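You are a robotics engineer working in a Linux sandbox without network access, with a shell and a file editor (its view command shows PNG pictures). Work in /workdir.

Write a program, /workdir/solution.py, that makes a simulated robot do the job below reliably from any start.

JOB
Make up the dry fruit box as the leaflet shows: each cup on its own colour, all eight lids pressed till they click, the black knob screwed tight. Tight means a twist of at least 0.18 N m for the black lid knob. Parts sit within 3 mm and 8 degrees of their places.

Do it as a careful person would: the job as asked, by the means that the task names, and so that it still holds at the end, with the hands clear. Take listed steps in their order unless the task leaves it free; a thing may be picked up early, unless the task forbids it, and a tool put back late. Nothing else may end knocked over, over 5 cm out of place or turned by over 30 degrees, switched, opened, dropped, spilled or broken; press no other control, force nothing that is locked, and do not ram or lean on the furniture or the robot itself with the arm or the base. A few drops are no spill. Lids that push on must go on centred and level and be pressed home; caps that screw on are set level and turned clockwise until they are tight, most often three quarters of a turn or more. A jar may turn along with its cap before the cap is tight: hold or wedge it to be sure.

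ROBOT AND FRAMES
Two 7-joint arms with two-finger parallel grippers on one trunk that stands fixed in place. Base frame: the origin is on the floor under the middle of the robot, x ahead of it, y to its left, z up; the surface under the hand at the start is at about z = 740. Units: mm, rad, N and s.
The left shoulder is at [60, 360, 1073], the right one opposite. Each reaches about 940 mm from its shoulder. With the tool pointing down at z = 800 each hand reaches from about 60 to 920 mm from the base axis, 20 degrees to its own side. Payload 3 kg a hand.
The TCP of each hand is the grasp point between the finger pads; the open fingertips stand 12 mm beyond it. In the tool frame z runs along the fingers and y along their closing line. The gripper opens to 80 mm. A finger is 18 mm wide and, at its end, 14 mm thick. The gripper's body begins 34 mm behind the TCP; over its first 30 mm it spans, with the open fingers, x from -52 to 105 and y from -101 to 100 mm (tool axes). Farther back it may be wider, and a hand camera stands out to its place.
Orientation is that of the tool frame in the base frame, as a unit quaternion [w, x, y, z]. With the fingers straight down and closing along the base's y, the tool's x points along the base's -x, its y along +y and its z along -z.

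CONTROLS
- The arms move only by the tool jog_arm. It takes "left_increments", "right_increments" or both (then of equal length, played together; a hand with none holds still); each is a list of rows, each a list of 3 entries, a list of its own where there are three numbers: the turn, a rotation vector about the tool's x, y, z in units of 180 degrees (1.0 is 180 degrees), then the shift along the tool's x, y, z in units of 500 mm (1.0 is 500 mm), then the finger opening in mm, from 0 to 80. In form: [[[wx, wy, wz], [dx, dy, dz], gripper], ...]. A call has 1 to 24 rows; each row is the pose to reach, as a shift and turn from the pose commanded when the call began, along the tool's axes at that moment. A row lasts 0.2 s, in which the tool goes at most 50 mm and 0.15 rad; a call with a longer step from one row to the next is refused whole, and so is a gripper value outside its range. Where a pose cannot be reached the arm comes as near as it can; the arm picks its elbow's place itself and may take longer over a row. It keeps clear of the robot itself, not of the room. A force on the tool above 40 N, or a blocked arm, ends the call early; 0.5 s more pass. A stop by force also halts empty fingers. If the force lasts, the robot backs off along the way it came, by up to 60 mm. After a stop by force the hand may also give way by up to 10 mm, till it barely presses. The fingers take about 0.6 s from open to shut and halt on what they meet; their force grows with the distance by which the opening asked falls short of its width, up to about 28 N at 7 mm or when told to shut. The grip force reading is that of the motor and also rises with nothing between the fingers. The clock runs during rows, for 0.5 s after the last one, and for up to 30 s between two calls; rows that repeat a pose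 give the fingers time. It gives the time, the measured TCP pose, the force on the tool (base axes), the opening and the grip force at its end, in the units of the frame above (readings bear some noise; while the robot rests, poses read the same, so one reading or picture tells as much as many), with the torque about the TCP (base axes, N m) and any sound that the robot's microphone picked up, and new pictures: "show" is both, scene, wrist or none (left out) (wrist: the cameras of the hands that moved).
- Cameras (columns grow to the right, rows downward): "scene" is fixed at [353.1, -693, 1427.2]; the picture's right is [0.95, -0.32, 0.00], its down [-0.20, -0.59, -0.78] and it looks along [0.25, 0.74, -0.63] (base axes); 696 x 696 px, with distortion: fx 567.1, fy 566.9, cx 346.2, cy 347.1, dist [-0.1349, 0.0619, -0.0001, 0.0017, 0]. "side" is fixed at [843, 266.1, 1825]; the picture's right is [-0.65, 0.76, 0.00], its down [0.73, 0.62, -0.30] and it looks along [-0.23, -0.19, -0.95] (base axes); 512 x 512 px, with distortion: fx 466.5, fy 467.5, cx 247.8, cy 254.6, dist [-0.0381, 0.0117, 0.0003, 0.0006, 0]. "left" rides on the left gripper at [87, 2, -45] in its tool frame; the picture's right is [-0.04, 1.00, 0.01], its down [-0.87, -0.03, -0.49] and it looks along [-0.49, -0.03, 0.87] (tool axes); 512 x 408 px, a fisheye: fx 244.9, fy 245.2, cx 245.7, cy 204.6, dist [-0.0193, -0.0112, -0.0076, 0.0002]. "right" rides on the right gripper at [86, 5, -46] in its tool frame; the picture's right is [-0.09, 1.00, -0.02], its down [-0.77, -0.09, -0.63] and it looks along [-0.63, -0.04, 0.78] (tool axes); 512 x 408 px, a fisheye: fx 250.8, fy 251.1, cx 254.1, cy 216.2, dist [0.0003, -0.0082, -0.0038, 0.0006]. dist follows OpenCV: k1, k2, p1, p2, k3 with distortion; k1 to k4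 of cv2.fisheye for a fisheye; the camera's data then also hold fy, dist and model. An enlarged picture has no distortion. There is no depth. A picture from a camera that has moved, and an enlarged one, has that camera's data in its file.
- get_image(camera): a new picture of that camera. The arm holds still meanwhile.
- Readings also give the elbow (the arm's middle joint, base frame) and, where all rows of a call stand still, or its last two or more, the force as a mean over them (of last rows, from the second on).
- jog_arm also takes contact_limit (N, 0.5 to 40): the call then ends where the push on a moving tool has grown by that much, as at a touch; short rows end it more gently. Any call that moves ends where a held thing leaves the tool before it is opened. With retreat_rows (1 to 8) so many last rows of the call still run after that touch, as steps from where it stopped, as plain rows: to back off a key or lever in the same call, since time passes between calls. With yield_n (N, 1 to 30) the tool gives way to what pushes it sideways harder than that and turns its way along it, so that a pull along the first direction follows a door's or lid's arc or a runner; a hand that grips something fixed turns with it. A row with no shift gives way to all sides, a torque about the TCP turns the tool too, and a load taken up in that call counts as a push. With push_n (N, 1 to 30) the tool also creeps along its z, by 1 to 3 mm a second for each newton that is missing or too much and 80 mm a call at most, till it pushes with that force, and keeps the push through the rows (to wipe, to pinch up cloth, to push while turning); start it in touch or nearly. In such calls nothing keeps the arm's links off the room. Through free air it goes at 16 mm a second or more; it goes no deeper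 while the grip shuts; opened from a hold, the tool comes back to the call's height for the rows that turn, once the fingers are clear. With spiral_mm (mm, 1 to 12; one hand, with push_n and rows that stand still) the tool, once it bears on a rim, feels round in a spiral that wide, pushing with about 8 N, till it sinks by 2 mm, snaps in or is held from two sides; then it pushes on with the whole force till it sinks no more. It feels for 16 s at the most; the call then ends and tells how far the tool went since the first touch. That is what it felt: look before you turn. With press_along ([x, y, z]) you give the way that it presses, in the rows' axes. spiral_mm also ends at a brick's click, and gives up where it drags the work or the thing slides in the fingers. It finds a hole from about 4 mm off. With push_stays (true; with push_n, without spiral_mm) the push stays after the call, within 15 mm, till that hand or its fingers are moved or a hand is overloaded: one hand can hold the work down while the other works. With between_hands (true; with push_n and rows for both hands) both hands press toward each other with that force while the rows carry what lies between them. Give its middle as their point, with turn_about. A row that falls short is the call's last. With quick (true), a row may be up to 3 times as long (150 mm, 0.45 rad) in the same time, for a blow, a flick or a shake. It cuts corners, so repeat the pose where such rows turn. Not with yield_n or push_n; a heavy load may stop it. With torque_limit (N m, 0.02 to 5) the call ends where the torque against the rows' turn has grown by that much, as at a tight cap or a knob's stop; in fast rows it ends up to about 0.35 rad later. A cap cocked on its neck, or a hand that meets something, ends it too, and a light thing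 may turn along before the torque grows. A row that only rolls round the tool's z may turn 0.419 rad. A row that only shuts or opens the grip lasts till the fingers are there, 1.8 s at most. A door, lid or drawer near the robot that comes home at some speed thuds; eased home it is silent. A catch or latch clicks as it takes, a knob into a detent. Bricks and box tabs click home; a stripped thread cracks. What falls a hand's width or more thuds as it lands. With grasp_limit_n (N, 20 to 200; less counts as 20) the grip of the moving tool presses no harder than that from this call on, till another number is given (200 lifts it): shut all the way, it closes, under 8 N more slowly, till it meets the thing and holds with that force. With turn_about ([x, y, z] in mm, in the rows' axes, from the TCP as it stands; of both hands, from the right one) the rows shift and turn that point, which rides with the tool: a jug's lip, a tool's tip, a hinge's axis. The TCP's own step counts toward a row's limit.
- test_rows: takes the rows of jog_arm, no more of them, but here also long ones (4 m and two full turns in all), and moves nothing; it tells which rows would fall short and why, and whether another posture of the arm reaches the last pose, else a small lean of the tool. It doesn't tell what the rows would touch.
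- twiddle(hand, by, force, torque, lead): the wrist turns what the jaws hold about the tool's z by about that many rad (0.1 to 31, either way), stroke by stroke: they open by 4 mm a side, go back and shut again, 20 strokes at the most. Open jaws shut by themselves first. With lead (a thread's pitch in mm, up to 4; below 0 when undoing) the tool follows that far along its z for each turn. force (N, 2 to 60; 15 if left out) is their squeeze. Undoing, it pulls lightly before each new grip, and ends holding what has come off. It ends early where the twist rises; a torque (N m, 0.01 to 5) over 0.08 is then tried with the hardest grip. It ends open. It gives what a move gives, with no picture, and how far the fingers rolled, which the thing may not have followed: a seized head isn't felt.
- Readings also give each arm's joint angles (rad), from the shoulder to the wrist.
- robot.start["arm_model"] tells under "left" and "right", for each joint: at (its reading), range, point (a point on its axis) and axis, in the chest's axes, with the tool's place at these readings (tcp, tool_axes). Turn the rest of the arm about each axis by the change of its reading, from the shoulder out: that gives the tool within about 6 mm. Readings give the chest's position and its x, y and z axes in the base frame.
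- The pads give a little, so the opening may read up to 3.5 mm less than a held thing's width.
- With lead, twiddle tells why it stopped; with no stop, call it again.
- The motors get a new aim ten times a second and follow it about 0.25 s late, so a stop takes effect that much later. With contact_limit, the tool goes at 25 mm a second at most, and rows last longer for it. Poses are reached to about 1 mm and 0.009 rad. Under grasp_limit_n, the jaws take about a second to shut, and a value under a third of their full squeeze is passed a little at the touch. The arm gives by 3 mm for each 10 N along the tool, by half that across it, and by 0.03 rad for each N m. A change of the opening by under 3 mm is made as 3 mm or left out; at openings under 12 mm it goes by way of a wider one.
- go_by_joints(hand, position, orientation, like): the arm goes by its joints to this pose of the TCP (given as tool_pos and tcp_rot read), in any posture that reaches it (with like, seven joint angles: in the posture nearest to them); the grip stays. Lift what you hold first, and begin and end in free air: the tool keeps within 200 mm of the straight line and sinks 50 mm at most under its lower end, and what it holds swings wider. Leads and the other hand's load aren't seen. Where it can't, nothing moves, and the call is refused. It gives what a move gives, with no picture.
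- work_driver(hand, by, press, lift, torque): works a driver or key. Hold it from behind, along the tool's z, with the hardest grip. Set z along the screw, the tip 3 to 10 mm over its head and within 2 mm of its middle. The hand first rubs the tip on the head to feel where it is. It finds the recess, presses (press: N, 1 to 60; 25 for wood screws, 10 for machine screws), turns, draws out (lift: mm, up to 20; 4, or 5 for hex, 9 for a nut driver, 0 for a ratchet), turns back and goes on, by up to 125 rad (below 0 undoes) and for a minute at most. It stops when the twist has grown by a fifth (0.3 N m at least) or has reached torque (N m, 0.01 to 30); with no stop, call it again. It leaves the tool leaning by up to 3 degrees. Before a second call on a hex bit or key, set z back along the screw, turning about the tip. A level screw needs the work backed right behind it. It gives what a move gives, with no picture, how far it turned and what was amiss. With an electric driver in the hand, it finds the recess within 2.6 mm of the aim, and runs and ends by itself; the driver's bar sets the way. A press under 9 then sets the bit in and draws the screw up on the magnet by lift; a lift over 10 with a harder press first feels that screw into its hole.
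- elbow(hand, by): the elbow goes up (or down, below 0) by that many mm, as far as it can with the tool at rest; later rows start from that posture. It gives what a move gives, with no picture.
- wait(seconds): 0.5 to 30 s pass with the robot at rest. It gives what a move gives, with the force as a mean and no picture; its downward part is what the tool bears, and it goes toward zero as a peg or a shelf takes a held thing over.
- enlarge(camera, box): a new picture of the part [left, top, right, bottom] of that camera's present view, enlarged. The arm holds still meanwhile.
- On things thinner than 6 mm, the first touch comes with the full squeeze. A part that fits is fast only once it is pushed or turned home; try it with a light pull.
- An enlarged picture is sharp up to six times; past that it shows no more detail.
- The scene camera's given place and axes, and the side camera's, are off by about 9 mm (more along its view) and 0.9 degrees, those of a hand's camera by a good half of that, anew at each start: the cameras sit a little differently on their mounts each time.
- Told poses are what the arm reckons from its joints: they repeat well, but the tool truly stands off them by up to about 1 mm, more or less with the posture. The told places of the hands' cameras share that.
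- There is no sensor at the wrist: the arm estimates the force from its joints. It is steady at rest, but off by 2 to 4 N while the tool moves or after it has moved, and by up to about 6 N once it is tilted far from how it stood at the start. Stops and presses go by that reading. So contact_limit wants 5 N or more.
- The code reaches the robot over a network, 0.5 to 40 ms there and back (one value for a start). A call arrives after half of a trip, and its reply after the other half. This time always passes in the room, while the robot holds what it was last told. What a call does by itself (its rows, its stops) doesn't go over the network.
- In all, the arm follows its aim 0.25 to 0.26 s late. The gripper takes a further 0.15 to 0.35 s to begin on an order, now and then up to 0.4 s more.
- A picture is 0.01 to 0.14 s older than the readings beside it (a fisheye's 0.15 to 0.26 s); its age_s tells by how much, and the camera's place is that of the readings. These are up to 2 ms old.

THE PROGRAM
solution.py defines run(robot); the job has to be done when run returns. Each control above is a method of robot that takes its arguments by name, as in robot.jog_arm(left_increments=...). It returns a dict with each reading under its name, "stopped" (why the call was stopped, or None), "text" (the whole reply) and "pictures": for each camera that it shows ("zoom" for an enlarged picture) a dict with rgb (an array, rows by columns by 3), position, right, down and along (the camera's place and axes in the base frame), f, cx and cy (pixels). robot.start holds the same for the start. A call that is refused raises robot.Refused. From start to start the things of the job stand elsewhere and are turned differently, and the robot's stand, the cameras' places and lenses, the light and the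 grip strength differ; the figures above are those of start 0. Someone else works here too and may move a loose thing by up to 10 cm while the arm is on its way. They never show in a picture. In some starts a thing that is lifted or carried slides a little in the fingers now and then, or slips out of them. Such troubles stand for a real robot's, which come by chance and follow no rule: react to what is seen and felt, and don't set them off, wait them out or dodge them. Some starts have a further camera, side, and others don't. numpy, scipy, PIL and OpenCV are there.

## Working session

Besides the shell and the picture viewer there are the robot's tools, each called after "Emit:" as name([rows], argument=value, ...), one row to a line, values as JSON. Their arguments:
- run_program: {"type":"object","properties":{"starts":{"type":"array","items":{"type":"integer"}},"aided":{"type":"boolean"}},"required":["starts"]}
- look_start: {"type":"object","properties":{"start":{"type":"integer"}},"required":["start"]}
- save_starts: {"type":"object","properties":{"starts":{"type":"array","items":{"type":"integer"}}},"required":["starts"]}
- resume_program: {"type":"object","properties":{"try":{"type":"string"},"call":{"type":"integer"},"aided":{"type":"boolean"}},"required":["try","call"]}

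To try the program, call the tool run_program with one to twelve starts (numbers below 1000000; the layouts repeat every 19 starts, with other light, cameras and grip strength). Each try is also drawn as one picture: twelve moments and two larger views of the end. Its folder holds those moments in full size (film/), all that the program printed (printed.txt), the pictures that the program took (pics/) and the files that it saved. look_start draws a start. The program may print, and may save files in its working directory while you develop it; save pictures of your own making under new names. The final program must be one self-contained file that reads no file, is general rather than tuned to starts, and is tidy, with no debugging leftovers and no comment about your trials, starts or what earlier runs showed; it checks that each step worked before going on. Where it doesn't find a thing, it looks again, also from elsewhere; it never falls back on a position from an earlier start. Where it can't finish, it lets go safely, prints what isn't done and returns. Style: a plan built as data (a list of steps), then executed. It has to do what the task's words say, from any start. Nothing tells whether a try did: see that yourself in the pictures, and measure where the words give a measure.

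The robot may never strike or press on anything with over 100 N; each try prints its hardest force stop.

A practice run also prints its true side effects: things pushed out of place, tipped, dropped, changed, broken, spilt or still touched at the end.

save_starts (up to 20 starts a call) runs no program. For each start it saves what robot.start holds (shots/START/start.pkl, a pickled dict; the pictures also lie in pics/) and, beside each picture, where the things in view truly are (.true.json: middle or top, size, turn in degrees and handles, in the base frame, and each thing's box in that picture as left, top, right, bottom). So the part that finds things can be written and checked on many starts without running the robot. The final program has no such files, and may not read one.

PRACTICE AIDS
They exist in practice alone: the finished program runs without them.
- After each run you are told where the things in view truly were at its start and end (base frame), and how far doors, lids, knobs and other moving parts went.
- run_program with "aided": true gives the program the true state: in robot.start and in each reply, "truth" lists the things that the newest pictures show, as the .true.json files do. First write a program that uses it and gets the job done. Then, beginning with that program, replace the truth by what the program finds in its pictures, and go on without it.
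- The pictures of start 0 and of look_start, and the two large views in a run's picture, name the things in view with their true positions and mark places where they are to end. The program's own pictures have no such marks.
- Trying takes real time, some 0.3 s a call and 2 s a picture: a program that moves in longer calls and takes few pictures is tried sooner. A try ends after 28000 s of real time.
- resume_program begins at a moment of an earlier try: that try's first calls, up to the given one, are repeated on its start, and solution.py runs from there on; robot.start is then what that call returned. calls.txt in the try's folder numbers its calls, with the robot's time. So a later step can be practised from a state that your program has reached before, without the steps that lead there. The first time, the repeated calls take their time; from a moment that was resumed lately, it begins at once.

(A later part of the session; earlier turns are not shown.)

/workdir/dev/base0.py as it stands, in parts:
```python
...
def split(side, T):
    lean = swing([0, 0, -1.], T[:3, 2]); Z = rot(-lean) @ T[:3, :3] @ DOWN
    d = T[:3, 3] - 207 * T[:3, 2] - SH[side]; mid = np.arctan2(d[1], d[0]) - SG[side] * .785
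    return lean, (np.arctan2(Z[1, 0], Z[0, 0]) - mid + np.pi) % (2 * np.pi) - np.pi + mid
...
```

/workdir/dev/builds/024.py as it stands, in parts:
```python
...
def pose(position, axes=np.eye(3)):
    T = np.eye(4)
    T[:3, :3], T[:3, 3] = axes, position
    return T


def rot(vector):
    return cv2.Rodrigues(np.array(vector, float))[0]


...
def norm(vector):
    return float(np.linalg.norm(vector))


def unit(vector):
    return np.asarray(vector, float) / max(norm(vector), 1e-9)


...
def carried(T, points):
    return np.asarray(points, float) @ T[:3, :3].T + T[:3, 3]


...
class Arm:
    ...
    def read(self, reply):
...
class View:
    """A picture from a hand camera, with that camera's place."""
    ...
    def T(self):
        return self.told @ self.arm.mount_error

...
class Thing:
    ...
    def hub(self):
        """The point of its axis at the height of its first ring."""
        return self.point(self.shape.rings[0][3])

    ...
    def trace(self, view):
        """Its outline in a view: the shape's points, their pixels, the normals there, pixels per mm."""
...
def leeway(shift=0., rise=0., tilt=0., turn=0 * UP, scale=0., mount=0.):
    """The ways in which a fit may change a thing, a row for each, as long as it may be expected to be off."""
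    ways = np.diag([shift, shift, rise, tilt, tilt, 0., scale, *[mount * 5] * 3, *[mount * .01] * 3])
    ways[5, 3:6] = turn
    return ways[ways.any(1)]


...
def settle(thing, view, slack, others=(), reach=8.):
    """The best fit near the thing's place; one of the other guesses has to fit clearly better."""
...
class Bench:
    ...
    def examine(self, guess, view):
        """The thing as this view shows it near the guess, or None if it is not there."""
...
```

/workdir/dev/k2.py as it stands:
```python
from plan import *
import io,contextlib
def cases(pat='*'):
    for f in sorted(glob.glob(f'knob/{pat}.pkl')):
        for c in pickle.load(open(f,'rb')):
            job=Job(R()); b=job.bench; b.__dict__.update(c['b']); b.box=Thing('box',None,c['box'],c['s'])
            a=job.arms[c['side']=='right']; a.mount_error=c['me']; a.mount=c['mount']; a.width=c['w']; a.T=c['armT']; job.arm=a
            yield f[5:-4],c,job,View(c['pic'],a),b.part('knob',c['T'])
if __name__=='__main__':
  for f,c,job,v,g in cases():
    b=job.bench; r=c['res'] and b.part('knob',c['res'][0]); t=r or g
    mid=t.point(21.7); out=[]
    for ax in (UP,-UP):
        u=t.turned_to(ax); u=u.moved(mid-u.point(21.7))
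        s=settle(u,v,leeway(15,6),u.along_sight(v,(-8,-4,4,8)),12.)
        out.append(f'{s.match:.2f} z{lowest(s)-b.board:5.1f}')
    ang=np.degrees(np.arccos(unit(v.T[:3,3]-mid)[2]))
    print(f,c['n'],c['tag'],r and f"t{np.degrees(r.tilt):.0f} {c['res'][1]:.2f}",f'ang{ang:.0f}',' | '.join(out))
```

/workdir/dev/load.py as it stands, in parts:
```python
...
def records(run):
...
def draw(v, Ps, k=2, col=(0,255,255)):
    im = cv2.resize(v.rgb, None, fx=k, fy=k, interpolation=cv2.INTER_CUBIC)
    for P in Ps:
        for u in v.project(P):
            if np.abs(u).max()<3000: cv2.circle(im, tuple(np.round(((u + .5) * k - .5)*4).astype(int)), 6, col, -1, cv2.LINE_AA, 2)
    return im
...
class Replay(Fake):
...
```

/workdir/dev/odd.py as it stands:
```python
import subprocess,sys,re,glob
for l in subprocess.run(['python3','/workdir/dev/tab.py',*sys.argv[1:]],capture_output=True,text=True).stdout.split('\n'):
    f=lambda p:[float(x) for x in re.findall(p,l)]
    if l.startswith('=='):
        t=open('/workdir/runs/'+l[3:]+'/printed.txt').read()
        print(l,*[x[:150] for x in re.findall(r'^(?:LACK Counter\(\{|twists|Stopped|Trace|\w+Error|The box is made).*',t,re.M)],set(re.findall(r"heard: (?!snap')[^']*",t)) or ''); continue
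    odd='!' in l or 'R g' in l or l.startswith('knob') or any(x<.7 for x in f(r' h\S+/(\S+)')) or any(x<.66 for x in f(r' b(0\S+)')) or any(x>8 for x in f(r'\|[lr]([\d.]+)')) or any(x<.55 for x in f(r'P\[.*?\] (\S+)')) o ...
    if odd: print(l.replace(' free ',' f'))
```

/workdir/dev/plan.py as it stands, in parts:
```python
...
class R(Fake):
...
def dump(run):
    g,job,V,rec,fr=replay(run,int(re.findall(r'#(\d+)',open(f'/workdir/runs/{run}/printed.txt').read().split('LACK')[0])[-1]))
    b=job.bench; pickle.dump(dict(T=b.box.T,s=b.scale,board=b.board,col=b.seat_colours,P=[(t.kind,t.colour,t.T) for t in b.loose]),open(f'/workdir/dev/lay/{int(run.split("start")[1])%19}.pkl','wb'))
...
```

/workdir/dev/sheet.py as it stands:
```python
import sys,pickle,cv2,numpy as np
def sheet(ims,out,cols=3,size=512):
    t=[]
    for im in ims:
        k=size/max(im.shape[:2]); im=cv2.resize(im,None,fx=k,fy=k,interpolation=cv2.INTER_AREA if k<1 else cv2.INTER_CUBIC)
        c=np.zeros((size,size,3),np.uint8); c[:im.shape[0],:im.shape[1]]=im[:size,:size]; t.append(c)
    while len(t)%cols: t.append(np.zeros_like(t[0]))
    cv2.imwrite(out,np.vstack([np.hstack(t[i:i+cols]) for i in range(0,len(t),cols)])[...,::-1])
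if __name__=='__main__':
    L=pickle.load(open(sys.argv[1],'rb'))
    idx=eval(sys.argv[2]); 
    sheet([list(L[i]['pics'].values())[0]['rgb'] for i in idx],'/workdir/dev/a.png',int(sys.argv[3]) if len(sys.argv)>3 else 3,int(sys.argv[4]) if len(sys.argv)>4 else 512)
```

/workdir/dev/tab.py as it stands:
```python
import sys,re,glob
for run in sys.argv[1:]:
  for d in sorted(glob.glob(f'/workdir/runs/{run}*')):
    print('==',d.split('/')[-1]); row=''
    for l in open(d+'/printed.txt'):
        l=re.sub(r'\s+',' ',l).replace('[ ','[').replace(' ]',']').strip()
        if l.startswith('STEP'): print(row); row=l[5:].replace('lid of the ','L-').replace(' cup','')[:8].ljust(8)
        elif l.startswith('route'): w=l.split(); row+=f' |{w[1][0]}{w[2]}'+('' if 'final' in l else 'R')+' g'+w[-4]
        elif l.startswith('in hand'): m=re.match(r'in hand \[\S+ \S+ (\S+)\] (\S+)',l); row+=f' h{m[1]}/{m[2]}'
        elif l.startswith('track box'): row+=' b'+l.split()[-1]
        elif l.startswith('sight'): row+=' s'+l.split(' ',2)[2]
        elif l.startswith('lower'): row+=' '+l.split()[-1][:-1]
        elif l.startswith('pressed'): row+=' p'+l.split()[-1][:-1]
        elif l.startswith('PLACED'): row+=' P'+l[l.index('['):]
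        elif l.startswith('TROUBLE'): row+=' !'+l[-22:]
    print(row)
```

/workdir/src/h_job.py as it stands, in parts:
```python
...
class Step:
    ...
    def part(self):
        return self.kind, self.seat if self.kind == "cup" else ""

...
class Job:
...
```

```bash
cd /workdir; ls dev/builds | tail -3; cp dev/builds/024.py dev/builds/025.py 2>/dev/null; python3 dev/odd.py 025 | cut -c1-330; grep -h askew runs/025*/printed.txt
```

```text
022.py
023.py
024.py
== 025_start133 twists -0.13 [0.3  0.2  0.41] The box is made up. 
orange   |l1.7 g2.4 !no longer where it was |l2.2 g2.8 |l1.7 g2.4 h-0.4/0.95 b0.86 14.8 8. 0.6 P[-0.8 -0.7 0.7] 0.98 f0 1 0.97 b0.83
knob     |r0.1 g18.8 h0.8/0.91 b0.97 s[-0.1 0.3 -1.1] 0.91 14.2 7.1 7.1 P[0.2 0.5 -0.3] 0.98 f0 -1 0.98
== 025_start134 twists -0.03 [0.02 0.23 0.36 0.3 ] The box is made up. 
orange   |r2.1 g3.5 !s now the measured one |r2.1 g3.5 h-0./0.93 b0.77 15.3 2.3 2.3 P[-0.1 -0.4 1.7] 0.91 f1 3 0.95 b0.75
L-green  |l0.0 g5.5 h-6.4/0.89 b0.87 s[-0.2 0.4 1.6] 0.84 11.6 0.8 p-7.8 P[-0.6 0.5 -0.2] 0.97 f0 0 0.97
window l |l0.0 g29.6 !s now the measured one |l0.0 g29.6 h0.6/0.95 b0.76 11.9 2.6 2.5 p0.3 P[0.9 -0.1 0.5] 0.92 f0 1 0.9
knob     |r0.0 g17.8 h1.6/0.92 b0.98 s[0.9 0.3 -0.8] 0.88 14.6 7.5 7.5 P[0.2 0.3 -0.3] 0.95 f0 0 0.97
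== 025_start135 twists 0.08 [0.14 0.31 0.46] The box is made up. 
L-purple |l0.7 g4.3 !no longer where it was |r0.2 g6.2 h0.1/0.86 b0.77 s[-1.2 0.8 1.1] 0.89 12. 1.7 1.5 p0. P[0.2 -0.5 -0.] 0.99 f0 0 0.99
knob     |r0.0 g20.3 h1.1/0.85 b0.94 s[0. 0.9 -1.1] 0.88 14.3 7.9 7.9 P[-0.2 -1.3 -0.4] 0.94 f0 -1 1.0
== 025_start136 twists 0.17 [0.34 0.52 0.72] The box is made up. 
L-red    |r0.2 g11.2 !rs did not close on it |l3.0 g11.2 !no longer where it was |l0.1 g11.2 h0.4/0.95 b0.92 s[-0.3 -0.6 0.5] 0.89 12.2 0.7 p-1.2 P[0.1 -0. -0.2] 0.95 f0 0 0.96
orange   |l1.6 g3.5 h-5.8/0.92 b0.87 14.9 10. 8.6 p1. P[-0.4 0.3 0.5] 0.98 f0 1 0.97 b0.85
L-purple |r0.1 g4.6 h-4.9/0.89 b0.88 s[-1.5 0. 1.5] 0.81 12. 0.8 p-6.5 P[-0. -0.6 -0.] 1.0 f0 0 1.0
knob     |r11.5R g166.2 ! come up with the hand |r12.6R g166.2 h0.4/0.93 6.9 -2. |l7.5R g72.2 h0.3/0.95 6.7 4.6 1.5 |r0.1 g19.6 |l0.0 g19.6 h1.5/0.86 b0.97 s[0.7 -0. -1.] 0.88 14.3 5.7 5.7 P[-0.8 0.2 -0.3] 0.98 f0 0 0.98
== 025_start137 twists -0.08 [0.35 0.42 0.45] The box is made up. 
window l |l0.0 g29.6 h0.6/0.93 b0.61 12.7 2.4 2.3 p0.5 P[1.3 -0.3 0.6] 0.92 f0 1 0.92
knob     |l0.0 g17.7 h0.9/0.95 b0.97 s[0.2 -0. -1.] 0.92 14.1 6.5 6.5 P[-2.3 -0.4 -0.6] 0.88 f0 -1 0.91
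== 025_start138 twists -0.1 [0.32 0.6  0.22] The box is made up. 
yellow   |r5.1R g23.0 h-0.5/0.93 5.8 -0.6 |l2.1 g3.6 h0./0.84 b0.92 15. -0.6 P[0.1 1. -0.5] 0.9 f1 0 0.91 b0.96
orange   |r5.4R g23.7 h-0.7/0.9 5.6 -0.9 |l2.0 g3.6 h-0.5/0.94 b0.81 14.8 7.9 7.8 p0.7 P[-0.6 0.6 1.1] 0.92 f0 2 0.91 b0.86
L-purple |l0.0 g5.7 h-4.1/0.82 b0.86 s[-0.3 0.1 -0.1] 0.86 12. 1. p-5.8 P[0.5 -0.4 -0.2] 0.97 f0 0 0.97
white    |r5.8R g69.8 h-0.5/0.83 6.3 -0.3 |l2.9 g2.5 h-1./0.93 b0.83 15. 0.6 P[2.5 1.3 1.1] 0.96 f0 2 0.95 b0.9
knob     |l0.0 g17.9 h0.7/1.0 b0.97 s[0.2 0.8 -0.8] 0.91 14.3 5.5 5.5 P[3.3 -0.4 -0.1] 0.95 f1 0 0.95
== 025_start139 LACK Counter({('knob', ''): 1}) twists -0.03 [0.2  0.22 0.23 0.47] The box is made up. 
knob     |r3.5R g46.6 |r16.6R g90.3 h0.5/0.82 6. -2.1 |l12.1R g91.2 |l7.0R g149.9 |l5.0R g91.4 h1.3/0.87 6.8 -0.5 |l0.0 g17.5 h0.6/0.96 b0.97 s[-0. 0.3 -1.1] 0.9 14.8 6. 6. P[-0.6 -0.2 0.2] 1.0 f0 0 1.0
== 025_start140 twists 0.03 [0.19 0.28 0.35] The box is made up. 
L-red    |l0.1 g10.4 h-7.4/0.88 b0.93 s[-0.6 -0.4 0.3] 0.83 11.7 0.6 p-7.6 P[-0.4 -0.2 0.] 0.96 f0 0 0.97
white    |r5.8R g24.6 h-0.5/0.76 6.2 -0.1 |l2.8 g2.6 h-0.3/0.94 b0.83 15.4 0.8 P[0.6 0.1 0.7] 0.94 f0 1 0.97 b0.89
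green    |l5.6 g-1.6 ! come up with the hand |l5.6 g-1.6 h-0.1/0.87 b0.77 14.2 11. 11. p1.1 P[-4. -0.2 0.1] 0.79 f0 0 0.78 b0.85
knob     |r0.1 g18.1 h0.9/0.94 b0.98 s[0.2 0.5 -0.9] 0.9 14.1 6.8 6.8 P[-0.9 1.6 -0.3] 1.0 f0 0 1.0
== 025_start145 twists 0.1 [0.22 0.31 0.26 0.62] The box is made up. 
blue     |l8.7R g21.7 h-0.2/0.8 6.2 -0.6 |r2.0 g5.9 h-1.1/0.91 b0.95 14.5 0.1 P[-0.2 0.3 0.1] 0.97 f0 0 0.96 b0.94
knob     |r0.0 g19.9 h0.1/0.88 b0.95 s[0. 0.1 -1.2] 0.96 14.8 8.5 8.8 P[1.6 -0.3 -0.2] 0.97 f0 0 0.95
== 025_start149 twists -0.07 [0.12 0.13 0.31 0.17 0.29 0.36] The box is made up. 
blue     |r0.1 g6.2 ! come up with the hand |r0.1 g6.2 h0.4/0.93 b0.96 14.8 8.4 7. p0.3 P[2.1 -4.6 0.2] 0.95 f0 0 0.93 b0.89
L-yellow |r0.1 g5.6 h-4.9/0.95 b0.91 s[0. -1. 0.8] 0.82 11.6 2. 1.8 p-4.9 P[-0.3 -0.1 0.4] 0.96 f0 1 0.95
purple   |l8.6R g37.4 h-0.1/0.87 5.9 -0.3 |r2.7 g2.4 h-1.1/0.93 b0.87 14.9 0.8 P[-0.1 -1.8 1.2] 0.78 f4 1 0.84 b0.88
L-orange |r0.0 g5.6 h-7.8/0.88 b0.86 s[-0.4 -1.6 0.7] 0.81 11.6 1.2 p-8.9 P[-0.8 0.3 -0.1] 0.98 f0 0 0.98
knob     |r0.0 g17.9 h2./0.95 b0.94 s[0.3 0.4 -1.6] 0.88 14.3 8.1 8.1 P[1.1 -0.2 -0.2] 0.95 f0 0 0.97
== 025_start150 twists 0.1 [0.14 0.29 0.4 ] The box is made up. 
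red      |r0.6 g41.6 ! come up with the hand |r0.6 g41.6 h-0.4/0.95 b0.95 15.7 7.7 7.4 p-0.4 P[-0.4 0.1 0.1] 0.88 f0 0 0.88 b0.93
L-yellow |l9.5R g49.5 h-0.6/0.92 5.7 -0.3 |r0.0 g4.6 h-6.6/0.93 b0.92 s[0.1 1. 1.] 0.78 11.6 0.8 p-1.7 P[0.3 0. 0.1] 0.92 f0 0 0.92
orange   |r3.7 g5.0 h-4.3/0.94 b0.92 14.8 6.9 -0.6 P[-0.2 1.1 -0.2] 0.92 f0 0 0.91 b0.9
knob     |r0.0 g20.2 h1.3/0.89 b0.94 s[0.2 0.3 -1.2] 0.9 14.5 8.5 8.8 P[1.4 -2. 0.1] 0.98 f0 0 0.97
== 025_start151 twists -0.06 [0.11 0.36 0.22 0.46] The box is made up. 
orange   |r6.3 g2.2 !no longer where it was |r9.6R g62.7 h0.2/0.82 6.2 3.9 3.9 |l1.9 g3.6 |l2.0 g3.6 h0.5/0.97 b0.78 15. 9.5 9.8 p1.6 P[-1.1 0.4 0.7] 0.92 f0 1 0.92 b0.84
L-green  |l3.6 g6.0 !was sent: out of reach |l4.3 g6.0 !was sent: out of reach |l9.6 g6.0 h0.3/0.88 b0.82 s[-0. 0.4 1.9] 0.77 11.8 0.3 p-1.4 P[0.4 -0.8 -0.8] 0.97 f0 -1 0.97
knob     |r0.0 g17.8 h1.3/1.0 b0.97 s[-0.3 0.4 -1.1] 0.94 14.5 8. 8. P[1.4 0.4 -0.5] 0.95 f0 -1 0.95
```

```bash
cd /workdir; grep -n -B1 'ex knob' runs/025_start139/printed.txt | grep -v '^--' | paste - - | sed 's/  */ /g' | awk '{ if ($0 ~ /True True True|True False True/) print }' | cut -c1-140 | head -50; grep -n 'STEP knob\|^LACK' runs/025_start139/printed.txt; awk '/STEP lid of the green/,/STEP window/' runs/025_start151/printed.txt | cut -c1-420 | head -24
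```

```text
65- #32 enlarge	66: ex knob [ 694.9 -417.9 736. ] 0 0.61 [34. 26. 20.] True True True
67- #33 enlarge	68: ex knob [ 210.2 -321.6 773. ] 48 0.45 [25. 23. 23.] True True True
69- #34 enlarge	70: ex knob [ 258.8 -284.3 773.9] 80 0.47 [59. 57. 57.] True True True
71- #35 enlarge	72: ex knob [ 291.7 -215.9 760.7] 0 0.43 [36. 33. 33.] True True True
73- #36 enlarge	74: ex knob [ 275.9 -199.8 750.9] 0 0.5 [32. 30. 30.] True True True
75- #37 enlarge	76: ex knob [ 221. -205.3 786.6] 91 0.37 [27. 24. 23.] True False True
79- #39 enlarge	80: ex knob [ 325.2 -617.4 765.3] 51 0.36 [19. 20. 18.] True True True
100- #42 enlarge	101: ex knob [ 689. -418.3 734. ] 0 0.76 [43. 40. 38.] True True True
102- #43 enlarge	103: ex knob [250. -6.9 807.6] 80 0.33 [29. 26. 25.] True False True
104- #44 enlarge	105: ex knob [252.7 -85.4 775.8] 90 0.31 [22. 19. 15.] True True True
106- #45 enlarge	107: ex knob [ 316.2 -177.3 759.9] 0 0.36 [76. 74. 74.] True True True
108- #46 enlarge	109: ex knob [ 316.9 -107.7 758.7] 0 0.51 [27. 24. 24.] True True True
110- #47 enlarge	111: ex knob [600.1 14.5 786.3] 83 0.5 [51. 48. 46.] True True True
112- #48 enlarge	113: ex knob [657.5 8.3 769.7] 72 0.62 [67. 60. 53.] True True True
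114- #49 enlarge	115: ex knob [661. -84.8 754.2] 0 0.32 [22. 20. 19.] True False True
139- #53 enlarge	140: ex knob [ 751.7 -145.7 774.9] 88 0.6 [41. 36. 31.] True True True
141- #54 enlarge	142: ex knob [378.7 55.5 766.4] 65 0.46 [56. 52. 50.] True True True
143- #55 enlarge	144: ex knob [ 386.4 -187.6 755.9] 0 0.0 [48. 43. 38.] True True True
145- #56 enlarge	146: ex knob [332.8 -5.4 785.6] 122 0.49 [39. 36. 37.] True True True
147- #57 enlarge	148: ex knob [ 421.6 -202.2 769.5] 70 0.63 [38. 34. 30.] True True True
160- #60 enlarge	161: ex knob [808.2 78. 775.1] 87 0.43 [43. 38. 33.] True True True
162- #61 enlarge	163: ex knob [374.7 129.6 755.8] 0 0.27 [33. 29. 29.] True True True
164- #62 enlarge	165: ex knob [406.4 224.5 784.5] 58 0.45 [46. 43. 41.] True False True
166- #63 enlarge	167: ex knob [441.8 31.1 755.9] 0 0.0 [43. 39. 34.] True True True
168- #64 enlarge	169: ex knob [485.4 51.7 775.1] 87 0.68 [40. 34. 29.] True True True
170- #65 enlarge	171: ex knob [457.8 57.1 755.9] 0 0.0 [42. 37. 32.] True True True
183- #69 enlarge	184: ex knob [256.8 188.5 773.7] 83 0.05 [21. 17. 13.] True True True
185- #70 enlarge	186: ex knob [350.3 191.5 755.9] 0 0.0 [45. 40. 35.] True True True
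187- #71 enlarge	188: ex knob [385. 178.8 769.6] 71 0.67 [35. 30. 26.] True True True
189- #72 enlarge	190: ex knob [417.4 337.1 808. ] 27 0.48 [32. 28. 25.] True False True
191- #73 enlarge	192: ex knob [296.1 236.5 776. ] 90 0.3 [19. 16. 13.] True True True
193- #74 enlarge	194: ex knob [363.8 342.1 745.5] 0 0.48 [39. 37. 35.] True True True
195- #75 enlarge	196: ex knob [327.5 321.4 750.5] 0 0.26 [62. 58. 56.] True True True
197- #76 enlarge	198: ex knob [406.5 218.3 770.1] 76 0.5 [42. 37. 32.] True True True
201- #79 enlarge	202: ex knob [527.5 -2.4 776.2] 73 0.38 [33. 34. 30.] True True True
203: ex knob [ 552. -160. 762.1] 0 0.21 [36. 34. 33.] True True True	204: ex knob [641.9 -64.5 802.3] 180 0.37 [44. 42. 43.] True True True
205: ex knob [ 612.5 -131.7 771.6] 32 0.45 [36. 34. 34.] True True True	206: ex knob [552. -2.1 789.8] 92 0.39 [51. 67. 43.] False True True
207: ex knob [ 555.5 -156.3 818. ] 180 0.35 [38. 36. 36.] True True True	208: ex knob [657.3 -67.9 791.2] 87 0.41 [95. 88. 80.] True True Tr
209: ex knob [ 617.8 -139.5 766.5] 0 0.38 [39. 37. 35.] True True True	210: ex knob [523.1 -49.4 776.8] 0 0.18 [43. 41. 42.] True True True
211: ex knob [630.1 -81.8 801.6] 89 0.4 [38. 36. 37.] True True True	212: ex knob [ 552.7 -159.7 778.7] 8 0.38 [34. 32. 32.] True True True
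213: ex knob [ 503.7 -116.9 796.8] 10 0.41 [25. 20. 19.] True True True	214: ex knob [684.5 63.7 792.3] 0 0.1 [70. 66. 68.] True False False
215: ex knob [429.4 57.9 811.5] 88 0.53 [47. 43. 41.] True False False	216: ex knob [520.2 -57.9 821. ] 94 0.39 [32. 31. 29.] True True True
217: ex knob [638.4 -69.7 792.7] 19 0.58 [43. 42. 41.] True True True	218: ex knob [513.1 -56.7 825.7] 66 0.38 [32. 31. 32.] True True True
219: ex knob [688.5 40.4 820.2] 83 0.13 [72. 69. 71.] True False False	220: ex knob [641.2 -77.8 797.7] 10 0.49 [44. 42. 43.] True True True
221: ex knob [ 560.8 -161.7 821. ] 25 0.42 [21. 19. 18.] True True True	222: ex knob [651.8 64.6 830.3] 83 0.2 [70. 67. 68.] True False Fals
223: ex knob [508.8 -59.6 826.9] 76 0.37 [32. 29. 29.] True True True	224: ex knob [642.3 -66.6 829.6] 65 0.46 [45. 44. 44.] True True True
225: ex knob [ 519.5 -110.9 836.4] 0 0.4 [24. 20. 19.] True True True	226: ex knob [647.8 51.5 843.4] 92 0.17 [72. 68. 70.] True False False
227: ex knob [534.4 -57.7 841.9] 0 0.4 [33. 31. 32.] True True True	228: ex knob [626.4 -82.4 833.8] 8 0.59 [44. 42. 42.] True True True
229: ex knob [ 613.5 -133.9 831.6] 0 0.41 [32. 32. 32.] True True True	230: ex knob [534.1 -57.3 840.7] 0 0.42 [33. 31. 32.] True True True
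231: ex knob [644.9 50. 843.4] 66 0.23 [71. 67. 69.] True False False	232: ex knob [626.3 -83.6 834.9] 11 0.62 [44. 43. 42.] True True True
476:LACK Counter({('knob', ''): 1})
985:STEP knob
STEP lid of the green cup
route left 3.6 final gaps 152.7 6.0 0.42 0 0
  #345 616.0 r [332.1, -540.7, 1099.9] F [0.1, 0.1, 1.0] Tz -0.07 w 80.0 0.0  
  #346 618.5 l [289.5, 486.7, 862.5] F [0.2, -0.7, 0.6] Tz -0.11 w 80.0 0.1  ["left hand out of reach, approached as far as the arm can: row 8 (row 8: the arm would meet the robot's body; short by 38.0 mm and 0.035 rad)"]
lid of the green cup: the left hand did not get to where it was sent: out of reach
TROUBLE lid of the green cup the left hand did not get to where it was sent: out of reach
  #347 619.8 l [289.6, 486.9, 862.6] F [0.2, -0.6, 0.5] Tz -0.1 w 80.0 0.0  
  #348 621.0 l [288.5, 493.1, 902.4] F [1.0, 1.1, -1.0] Tz -0.18 w 80.0 0.0  
route left 4.3 final gaps 153.5 6.0 0.42 0 0
  #349 624.5 l [278.1, 479.3, 855.2] F [0.7, -0.2, 0.4] Tz -0.12 w 80.0 0.0  ["left hand out of reach, approached as far as the arm can: row 12 (row 12: the arm would meet the robot's body; short by 3.0 mm and 0.07 rad)"]
lid of the green cup: the left hand did not get to where it was sent: out of reach
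TROUBLE lid of the green cup the left hand did not get to where it was sent: out of reach
  #350 625.8 l [278.3, 479.4, 855.4] F [0.8, -0.2, 0.5] Tz -0.12 w 80.0 0.1  
  #351 626.5 l [276.4, 479.6, 861.3] F [1.5, 2.2, -0.6] Tz -0.28 w 80.0 0.1  ["left hand out of reach, approached as far as the arm can: row 1 (row 1: the arm would meet the robot's body; short by 7.0 mm and 0.0 rad)"]
route left 9.6 final gaps 152.7 6.0 0.42 0 0
  #352 630.5 l [282.7, 479.4, 825.9] F [-1.2, 0.2, 1.3] Tz -0.09 w 80.0 0.0  
  #353 enlarge
    ex lid  [285.2 463.9 741.5] 13 0.9 [122. 119. 104.] True True True
  #354 632.0 l [282.9, 472.6, 792.3] F [0.3, 0.4, 0.7] Tz -0.02 w 29.0 0.0  
  #355 634.0 l [283.1, 468.5, 766.1] F [0.2, 1.3, 1.5] Tz 0.01 w 29.0 0.0 {'contact_limit': 7} ['touch@6']
  #356 636.0 l [283.2, 468.1, 766.3] F [0.8, 1.2, 0.0] Tz -0.12 w 11.5 31.9  
grip -1.7 [0.1 0.3 1.1]
  #357 637.3 l [283.0, 472.3, 789.8] F [-0.9, -0.7, -1.4] Tz -0.22 w 11.5 31.6  
  #358 641.4 l [550.1, 170.4, 851.3] F [-1.6, -0.8, -0.1] Tz -0.32 w 11.5 31.7  
```

```bash
cd /workdir; grep -n -B1 'ex knob *\[ *6[789][0-9][. 0-9]* -4[012]' runs/025_start139/printed.txt | grep -v '^--' | paste - - | sed 's/  */ /g' | cut -c1-140; cat dev/k3.py | head -40; grep -n -B1 'ex knob *\[ *6[789][0-9][. 0-9]* -4[012]' runs/02[0-3]_start120/printed.txt runs/019_start101/printed.txt | grep -v '^--' | paste - - | sed 's/  */ /g' | cut -c1-200
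```

```text
65- #32 enlarge	66: ex knob [ 694.9 -417.9 736. ] 0 0.61 [34. 26. 20.] True True True
100- #42 enlarge	101: ex knob [ 689. -418.3 734. ] 0 0.76 [43. 40. 38.] True True True
374- #135 enlarge	375: ex knob [ 690.7 -418. 742.3] 0 0.71 [38. 34. 30.] True True True
1223- #588 enlarge	1224: ex knob [ 689.8 -416.5 735.1] 0 0.89 [41. 34. 29.] True True True
1227- #590 enlarge	1228: ex knob [ 691.7 -416.9 776. ] 180 0.88 [32. 28. 27.] True True True
1231- #592 enlarge	1232: ex knob [ 692. -416.8 776.1] 180 0.9 [30. 24. 21.] True True True
from k2 import *
for f,c,job,v,g in cases(sys.argv[1]):
    b=job.bench; o=io.StringIO()
    with contextlib.redirect_stdout(o):
        if c['tag']=='held':
            job.load=replace(g,T=np.linalg.inv(job.arm.T)@g.T); job.arm.look=lambda *a:v
            try: job.check_grip(); r=1
            except Trouble: r=None
        else: r=b.examine(g,v)
    print(f[4:],c['n'],c['tag'],c['res'] and round(c['res'][1],2),bool(r),o.getvalue().strip()[:70])
runs/020_start120/printed.txt-79- #36 enlarge	runs/020_start120/printed.txt:80: ex knob [ 690. -416.4 732.6] 0 0.78 [46. 46. 41.] True True True
runs/020_start120/printed.txt-374- #130 enlarge	runs/020_start120/printed.txt:375: ex knob [ 688.5 -416.5 775.4] 180 0.89 [52. 50. 43.] True True True
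runs/020_start120/printed.txt-920- #458 enlarge	runs/020_start120/printed.txt:921: ex knob [ 690.7 -416.7 777. ] 180 0.87 [30. 31. 26.] True True True
runs/019_start101/printed.txt-62- ex collar [ 681.9 -412.9 760.9] 23 0.57 [50. 45. 42.] False True True	runs/019_start101/printed.txt:63: ex knob [ 691.8 -424.9 759.5] 62 0.71 [41. 34. 26.] True True 
runs/019_start101/printed.txt-740- #394 enlarge	runs/019_start101/printed.txt:741: ex knob [ 686.9 -414.8 737.1] 0 1.0 [53. 52. 53.] True True True
runs/019_start101/printed.txt-745- #397 enlarge	runs/019_start101/printed.txt:746: ex knob [ 690.4 -417.1 739.7] 0 0.62 [29. 26. 18.] True True True
runs/019_start101/printed.txt-760- ex collar [ 690.4 -411.4 754.4] 6 0.56 [52. 50. 38.] True True True	runs/019_start101/printed.txt:761: ex knob [ 690.4 -419.3 740.5] 0 1.0 [52. 50. 51.] True True Tr
runs/019_start101/printed.txt-769- #403 enlarge	runs/019_start101/printed.txt:770: ex knob [ 694.5 -417.3 740. ] 9 0.86 [33. 31. 30.] True True True
runs/019_start101/printed.txt-773- #405 enlarge	runs/019_start101/printed.txt:774: ex knob [ 695. -418.2 739.4] 10 0.82 [39. 37. 34.] True True True
```

```bash
cd /workdir/dev; cat k1.py k2.py | head -70; ls /tmp/*.pkl | grep -v cal_ | head -30
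```

```text
"""Collects knob examine calls (guess, view, bench) from runs."""
from load import *
import io,contextlib,types,os
os.makedirs('knob',exist_ok=True)
for rn in sys.argv[1:]:
    rec=records(rn); code=open(f'/workdir/dev/builds/{rn[:3]}.py').read().split('# ---- development shim')[0]
    m=types.ModuleType('sol'); sys.modules['sol']=m; g=m.__dict__; exec(compile(code,'sol','exec'),g)
    rb=Replay(rec); old=g['Bench'].examine; oc=g['Job'].check_grip; out=[]
    def note(s,T,view,res,tag,n):
        out.append(dict(tag=tag,n=n,pic=list(rec[n][2]['pictures'].values())[0],side=view.side,me=view.mount_error,mount=view.mount,w=view.width,armT=view.T,T=T,res=res and (res.T,res.match),box=s.box.T,s=s.scale,b={k:(list(getattr(s,k)) if k=='done' else getattr(s,k)) for k in ('board','frame','seat_colours','done')}))
    def ex(s,guess,view):
        r=old(s,guess,view); who=sys._getframe(1).f_code.co_name
        if guess.kind=='knob' and (r or who=='hover'): note(s,guess.T,view.arm,r,who,rb.n)
        return r
    def cg(s):
        if s.load.kind=='knob': note(s.bench,s.held.T,s.arm,None,'held',rb.n+1)
        oc(s)
    g['Bench'].examine=ex; g['Job'].check_grip=cg
    try:
        with contextlib.redirect_stdout(io.StringIO()): g['run'](rb)
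    except End as e: print(e)
    pickle.dump(out,open(f'knob/{rn}.pkl','wb')); print(rn,len(out))
from plan import *
import io,contextlib
def cases(pat='*'):
    for f in sorted(glob.glob(f'knob/{pat}.pkl')):
        for c in pickle.load(open(f,'rb')):
            job=Job(R()); b=job.bench; b.__dict__.update(c['b']); b.box=Thing('box',None,c['box'],c['s'])
            a=job.arms[c['side']=='right']; a.mount_error=c['me']; a.mount=c['mount']; a.width=c['w']; a.T=c['armT']; job.arm=a
            yield f[5:-4],c,job,View(c['pic'],a),b.part('knob',c['T'])
if __name__=='__main__':
  for f,c,job,v,g in cases():
    b=job.bench; r=c['res'] and b.part('knob',c['res'][0]); t=r or g
    mid=t.point(21.7); out=[]
    for ax in (UP,-UP):
        u=t.turned_to(ax); u=u.moved(mid-u.point(21.7))
        s=settle(u,v,leeway(15,6),u.along_sight(v,(-8,-4,4,8)),12.)
        out.append(f'{s.match:.2f} z{lowest(s)-b.board:5.1f}')
    ang=np.degrees(np.arccos(unit(v.T[:3,3]-mid)[2]))
    print(f,c['n'],c['tag'],r and f"t{np.degrees(r.tilt):.0f} {c['res'][1]:.2f}",f'ang{ang:.0f}',' | '.join(out))
```

```bash
cd /workdir/dev; ls knob; cat > k4.py <<'EOF'
"""Collects all knob examine calls from scan/hover without recomputing them."""
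from load import *
import io,contextlib,types,os
os.makedirs('knob2',exist_ok=True)
for rn in sys.argv[1:]:
    rec=records(rn); code=open(f'/workdir/dev/builds/{rn[:3]}.py').read().split('# ---- development shim')[0]
    m=types.ModuleType('sol'); sys.modules['sol']=m; g=m.__dict__; exec(compile(code,'sol','exec'),g)
    rb=Replay(rec); old=g['Bench'].examine; out=[]
    def note(s,T,view,res,tag,n):
        out.append(dict(tag=tag,n=n,pic=list(rec[n][2]['pictures'].values())[0],side=view.side,me=view.mount_error,mount=view.mount,w=view.width,armT=view.T,T=T,res=res and (res.T,res.match),box=s.box.T,s=s.scale,b={k:(list(getattr(s,k)) if k=='done' else getattr(s,k)) for k in ('board','frame','seat_colours','done')}))
    def ex(s,guess,view):
        r=old(s,guess,view); who=sys._getframe(1).f_code.co_name
        if guess.kind=='knob' and who in('scan','hover'): note(s,guess.T,view.arm,r,who,rb.n)
        return r
    g['Bench'].examine=ex
    try:
        with contextlib.redirect_stdout(io.StringIO()): g['run'](rb)
    except End as e: print(e)
    pickle.dump(out,open(f'knob2/{rn}.pkl','wb')); print(rn,len(out),flush=True)
EOF
(OMP_NUM_THREADS=1 python3 k4.py 025_start139 025_start133 > /tmp/a.txt 2>&1 &  OMP_NUM_THREADS=1 python3 k4.py 020_start120 025_start136 025_start150 025_start149 > /tmp/b.txt 2>&1; wait); cat /tmp/a.txt /tmp/b.txt
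cat > k5.py <<'EOF'
from k2 import *
def cases2(pat='*'):
    for f in sorted(glob.glob(f'knob2/{pat}.pkl')):
        for c in pickle.load(open(f,'rb')):
            job=Job(R()); b=job.bench; b.__dict__.update(c['b']); b.box=Thing('box',None,c['box'],c['s'])
            a=job.arms[c['side']=='right']; a.mount_error=c['me']; a.mount=c['mount']; a.width=c['w']; a.T=c['armT']; job.arm=a
            yield f[6:-4],c,job,View(c['pic'],a),b.part('knob',c['T'])
if __name__=='__main__':
  ims=[]
  for f,c,job,v,g in cases2('*1[23][09]'):
    if np.hypot(*(g.hub[:2]-[690,-417]))<25:
        b=job.bench; o=io.StringIO()
        with contextlib.redirect_stdout(o): b.examine(g,v)
        t=b.part('knob',pose([690.5,-417,776],rot([np.pi,0,0]))); s=settle(t,v,leeway(15,1),[],5)
        print(f,c['n'],c['tag'],o.getvalue()[:50],'| true',s.foot,round(s.match,2),'dist',round(norm(v.T[:3,3]-s.hub)),'ang',round(np.degrees(np.arccos(unit(v.T[:3,3]-s.hub)[2]))))
        im=draw(v,[carried(s.T,s.trace(v)[0][::2]*s.scale)],1); ims.append((255*(im/255)**.55).astype(np.uint8))
  sheet(ims,'/tmp/s.png',5,380)
EOF
python3 k5.py
```

```text
017_start11.pkl
017_start13.pkl
017_start14.pkl
017_start25.pkl
017_start7.pkl
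017_start9.pkl
019_start101.pkl
019_start107.pkl
019_start112.pkl
019_start98.pkl
cup116.pkl
w019_start112.pkl
w020_start114.pkl
w020_start115.pkl
w020_start117.pkl
w020_start118.pkl
w020_start119.pkl
w020_start120.pkl
w020_start121.pkl
025_start139 178
025_start133 2
020_start120 75
025_start136 31
025_start150 3
025_start149 3
020_start120 36 scan     ex knob  [ 690.  -416.4  732.5] 0 0.78 [46. 47 | true [ 688.49 -416.37  775.48] 0.88 dist 420 ang 33
020_start120 130 scan     ex knob  [ 688.6 -416.6  775.2] 180 0.88 [52.  | true [ 688.51 -416.52  775.41] 0.89 dist 376 ang 20
020_start120 458 hover     ex knob  [ 690.6 -416.7  777. ] 180 0.88 [31.  | true [ 690.78 -416.77  776.88] 0.86 dist 139 ang 49
025_start139 32 scan     ex knob  [ 694.9 -417.9  736. ] 0 0.61 [34. 26 | true [ 695.49 -417.93  776.12] 0.67 dist 414 ang 34
025_start139 42 scan     ex knob  [ 689.  -418.3  734. ] 0 0.76 [43. 40 | true [ 688.34 -417.44  775.72] 0.81 dist 437 ang 38
025_start139 135 scan     ex knob  [ 690.7 -418.   742.3] 0 0.71 [38. 34 | true [ 689.43 -417.18  775.69] 0.95 dist 369 ang 21
025_start139 148 scan     ex knob  [ 701.6 -407.4  757.3] 76 0.7 [61. 57 | true [ 690.87 -416.95  775.84] 0.79 dist 419 ang 35
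025_start139 588 scan     ex knob  [ 689.8 -416.5  735.1] 0 0.89 [41. 34 | true [ 689.63 -416.44  775.71] 0.98 dist 310 ang 24
025_start139 590 hover     ex knob  [ 691.7 -416.9  776. ] 180 0.88 [32.  | true [ 691.75 -416.9   775.96] 0.81 dist 132 ang 51
025_start139 592 hover     ex knob  [ 692.  -416.8  776.1] 180 0.9 [30. 2 | true [ 691.98 -416.8   776.08] 0.92 dist 128 ang 54
```

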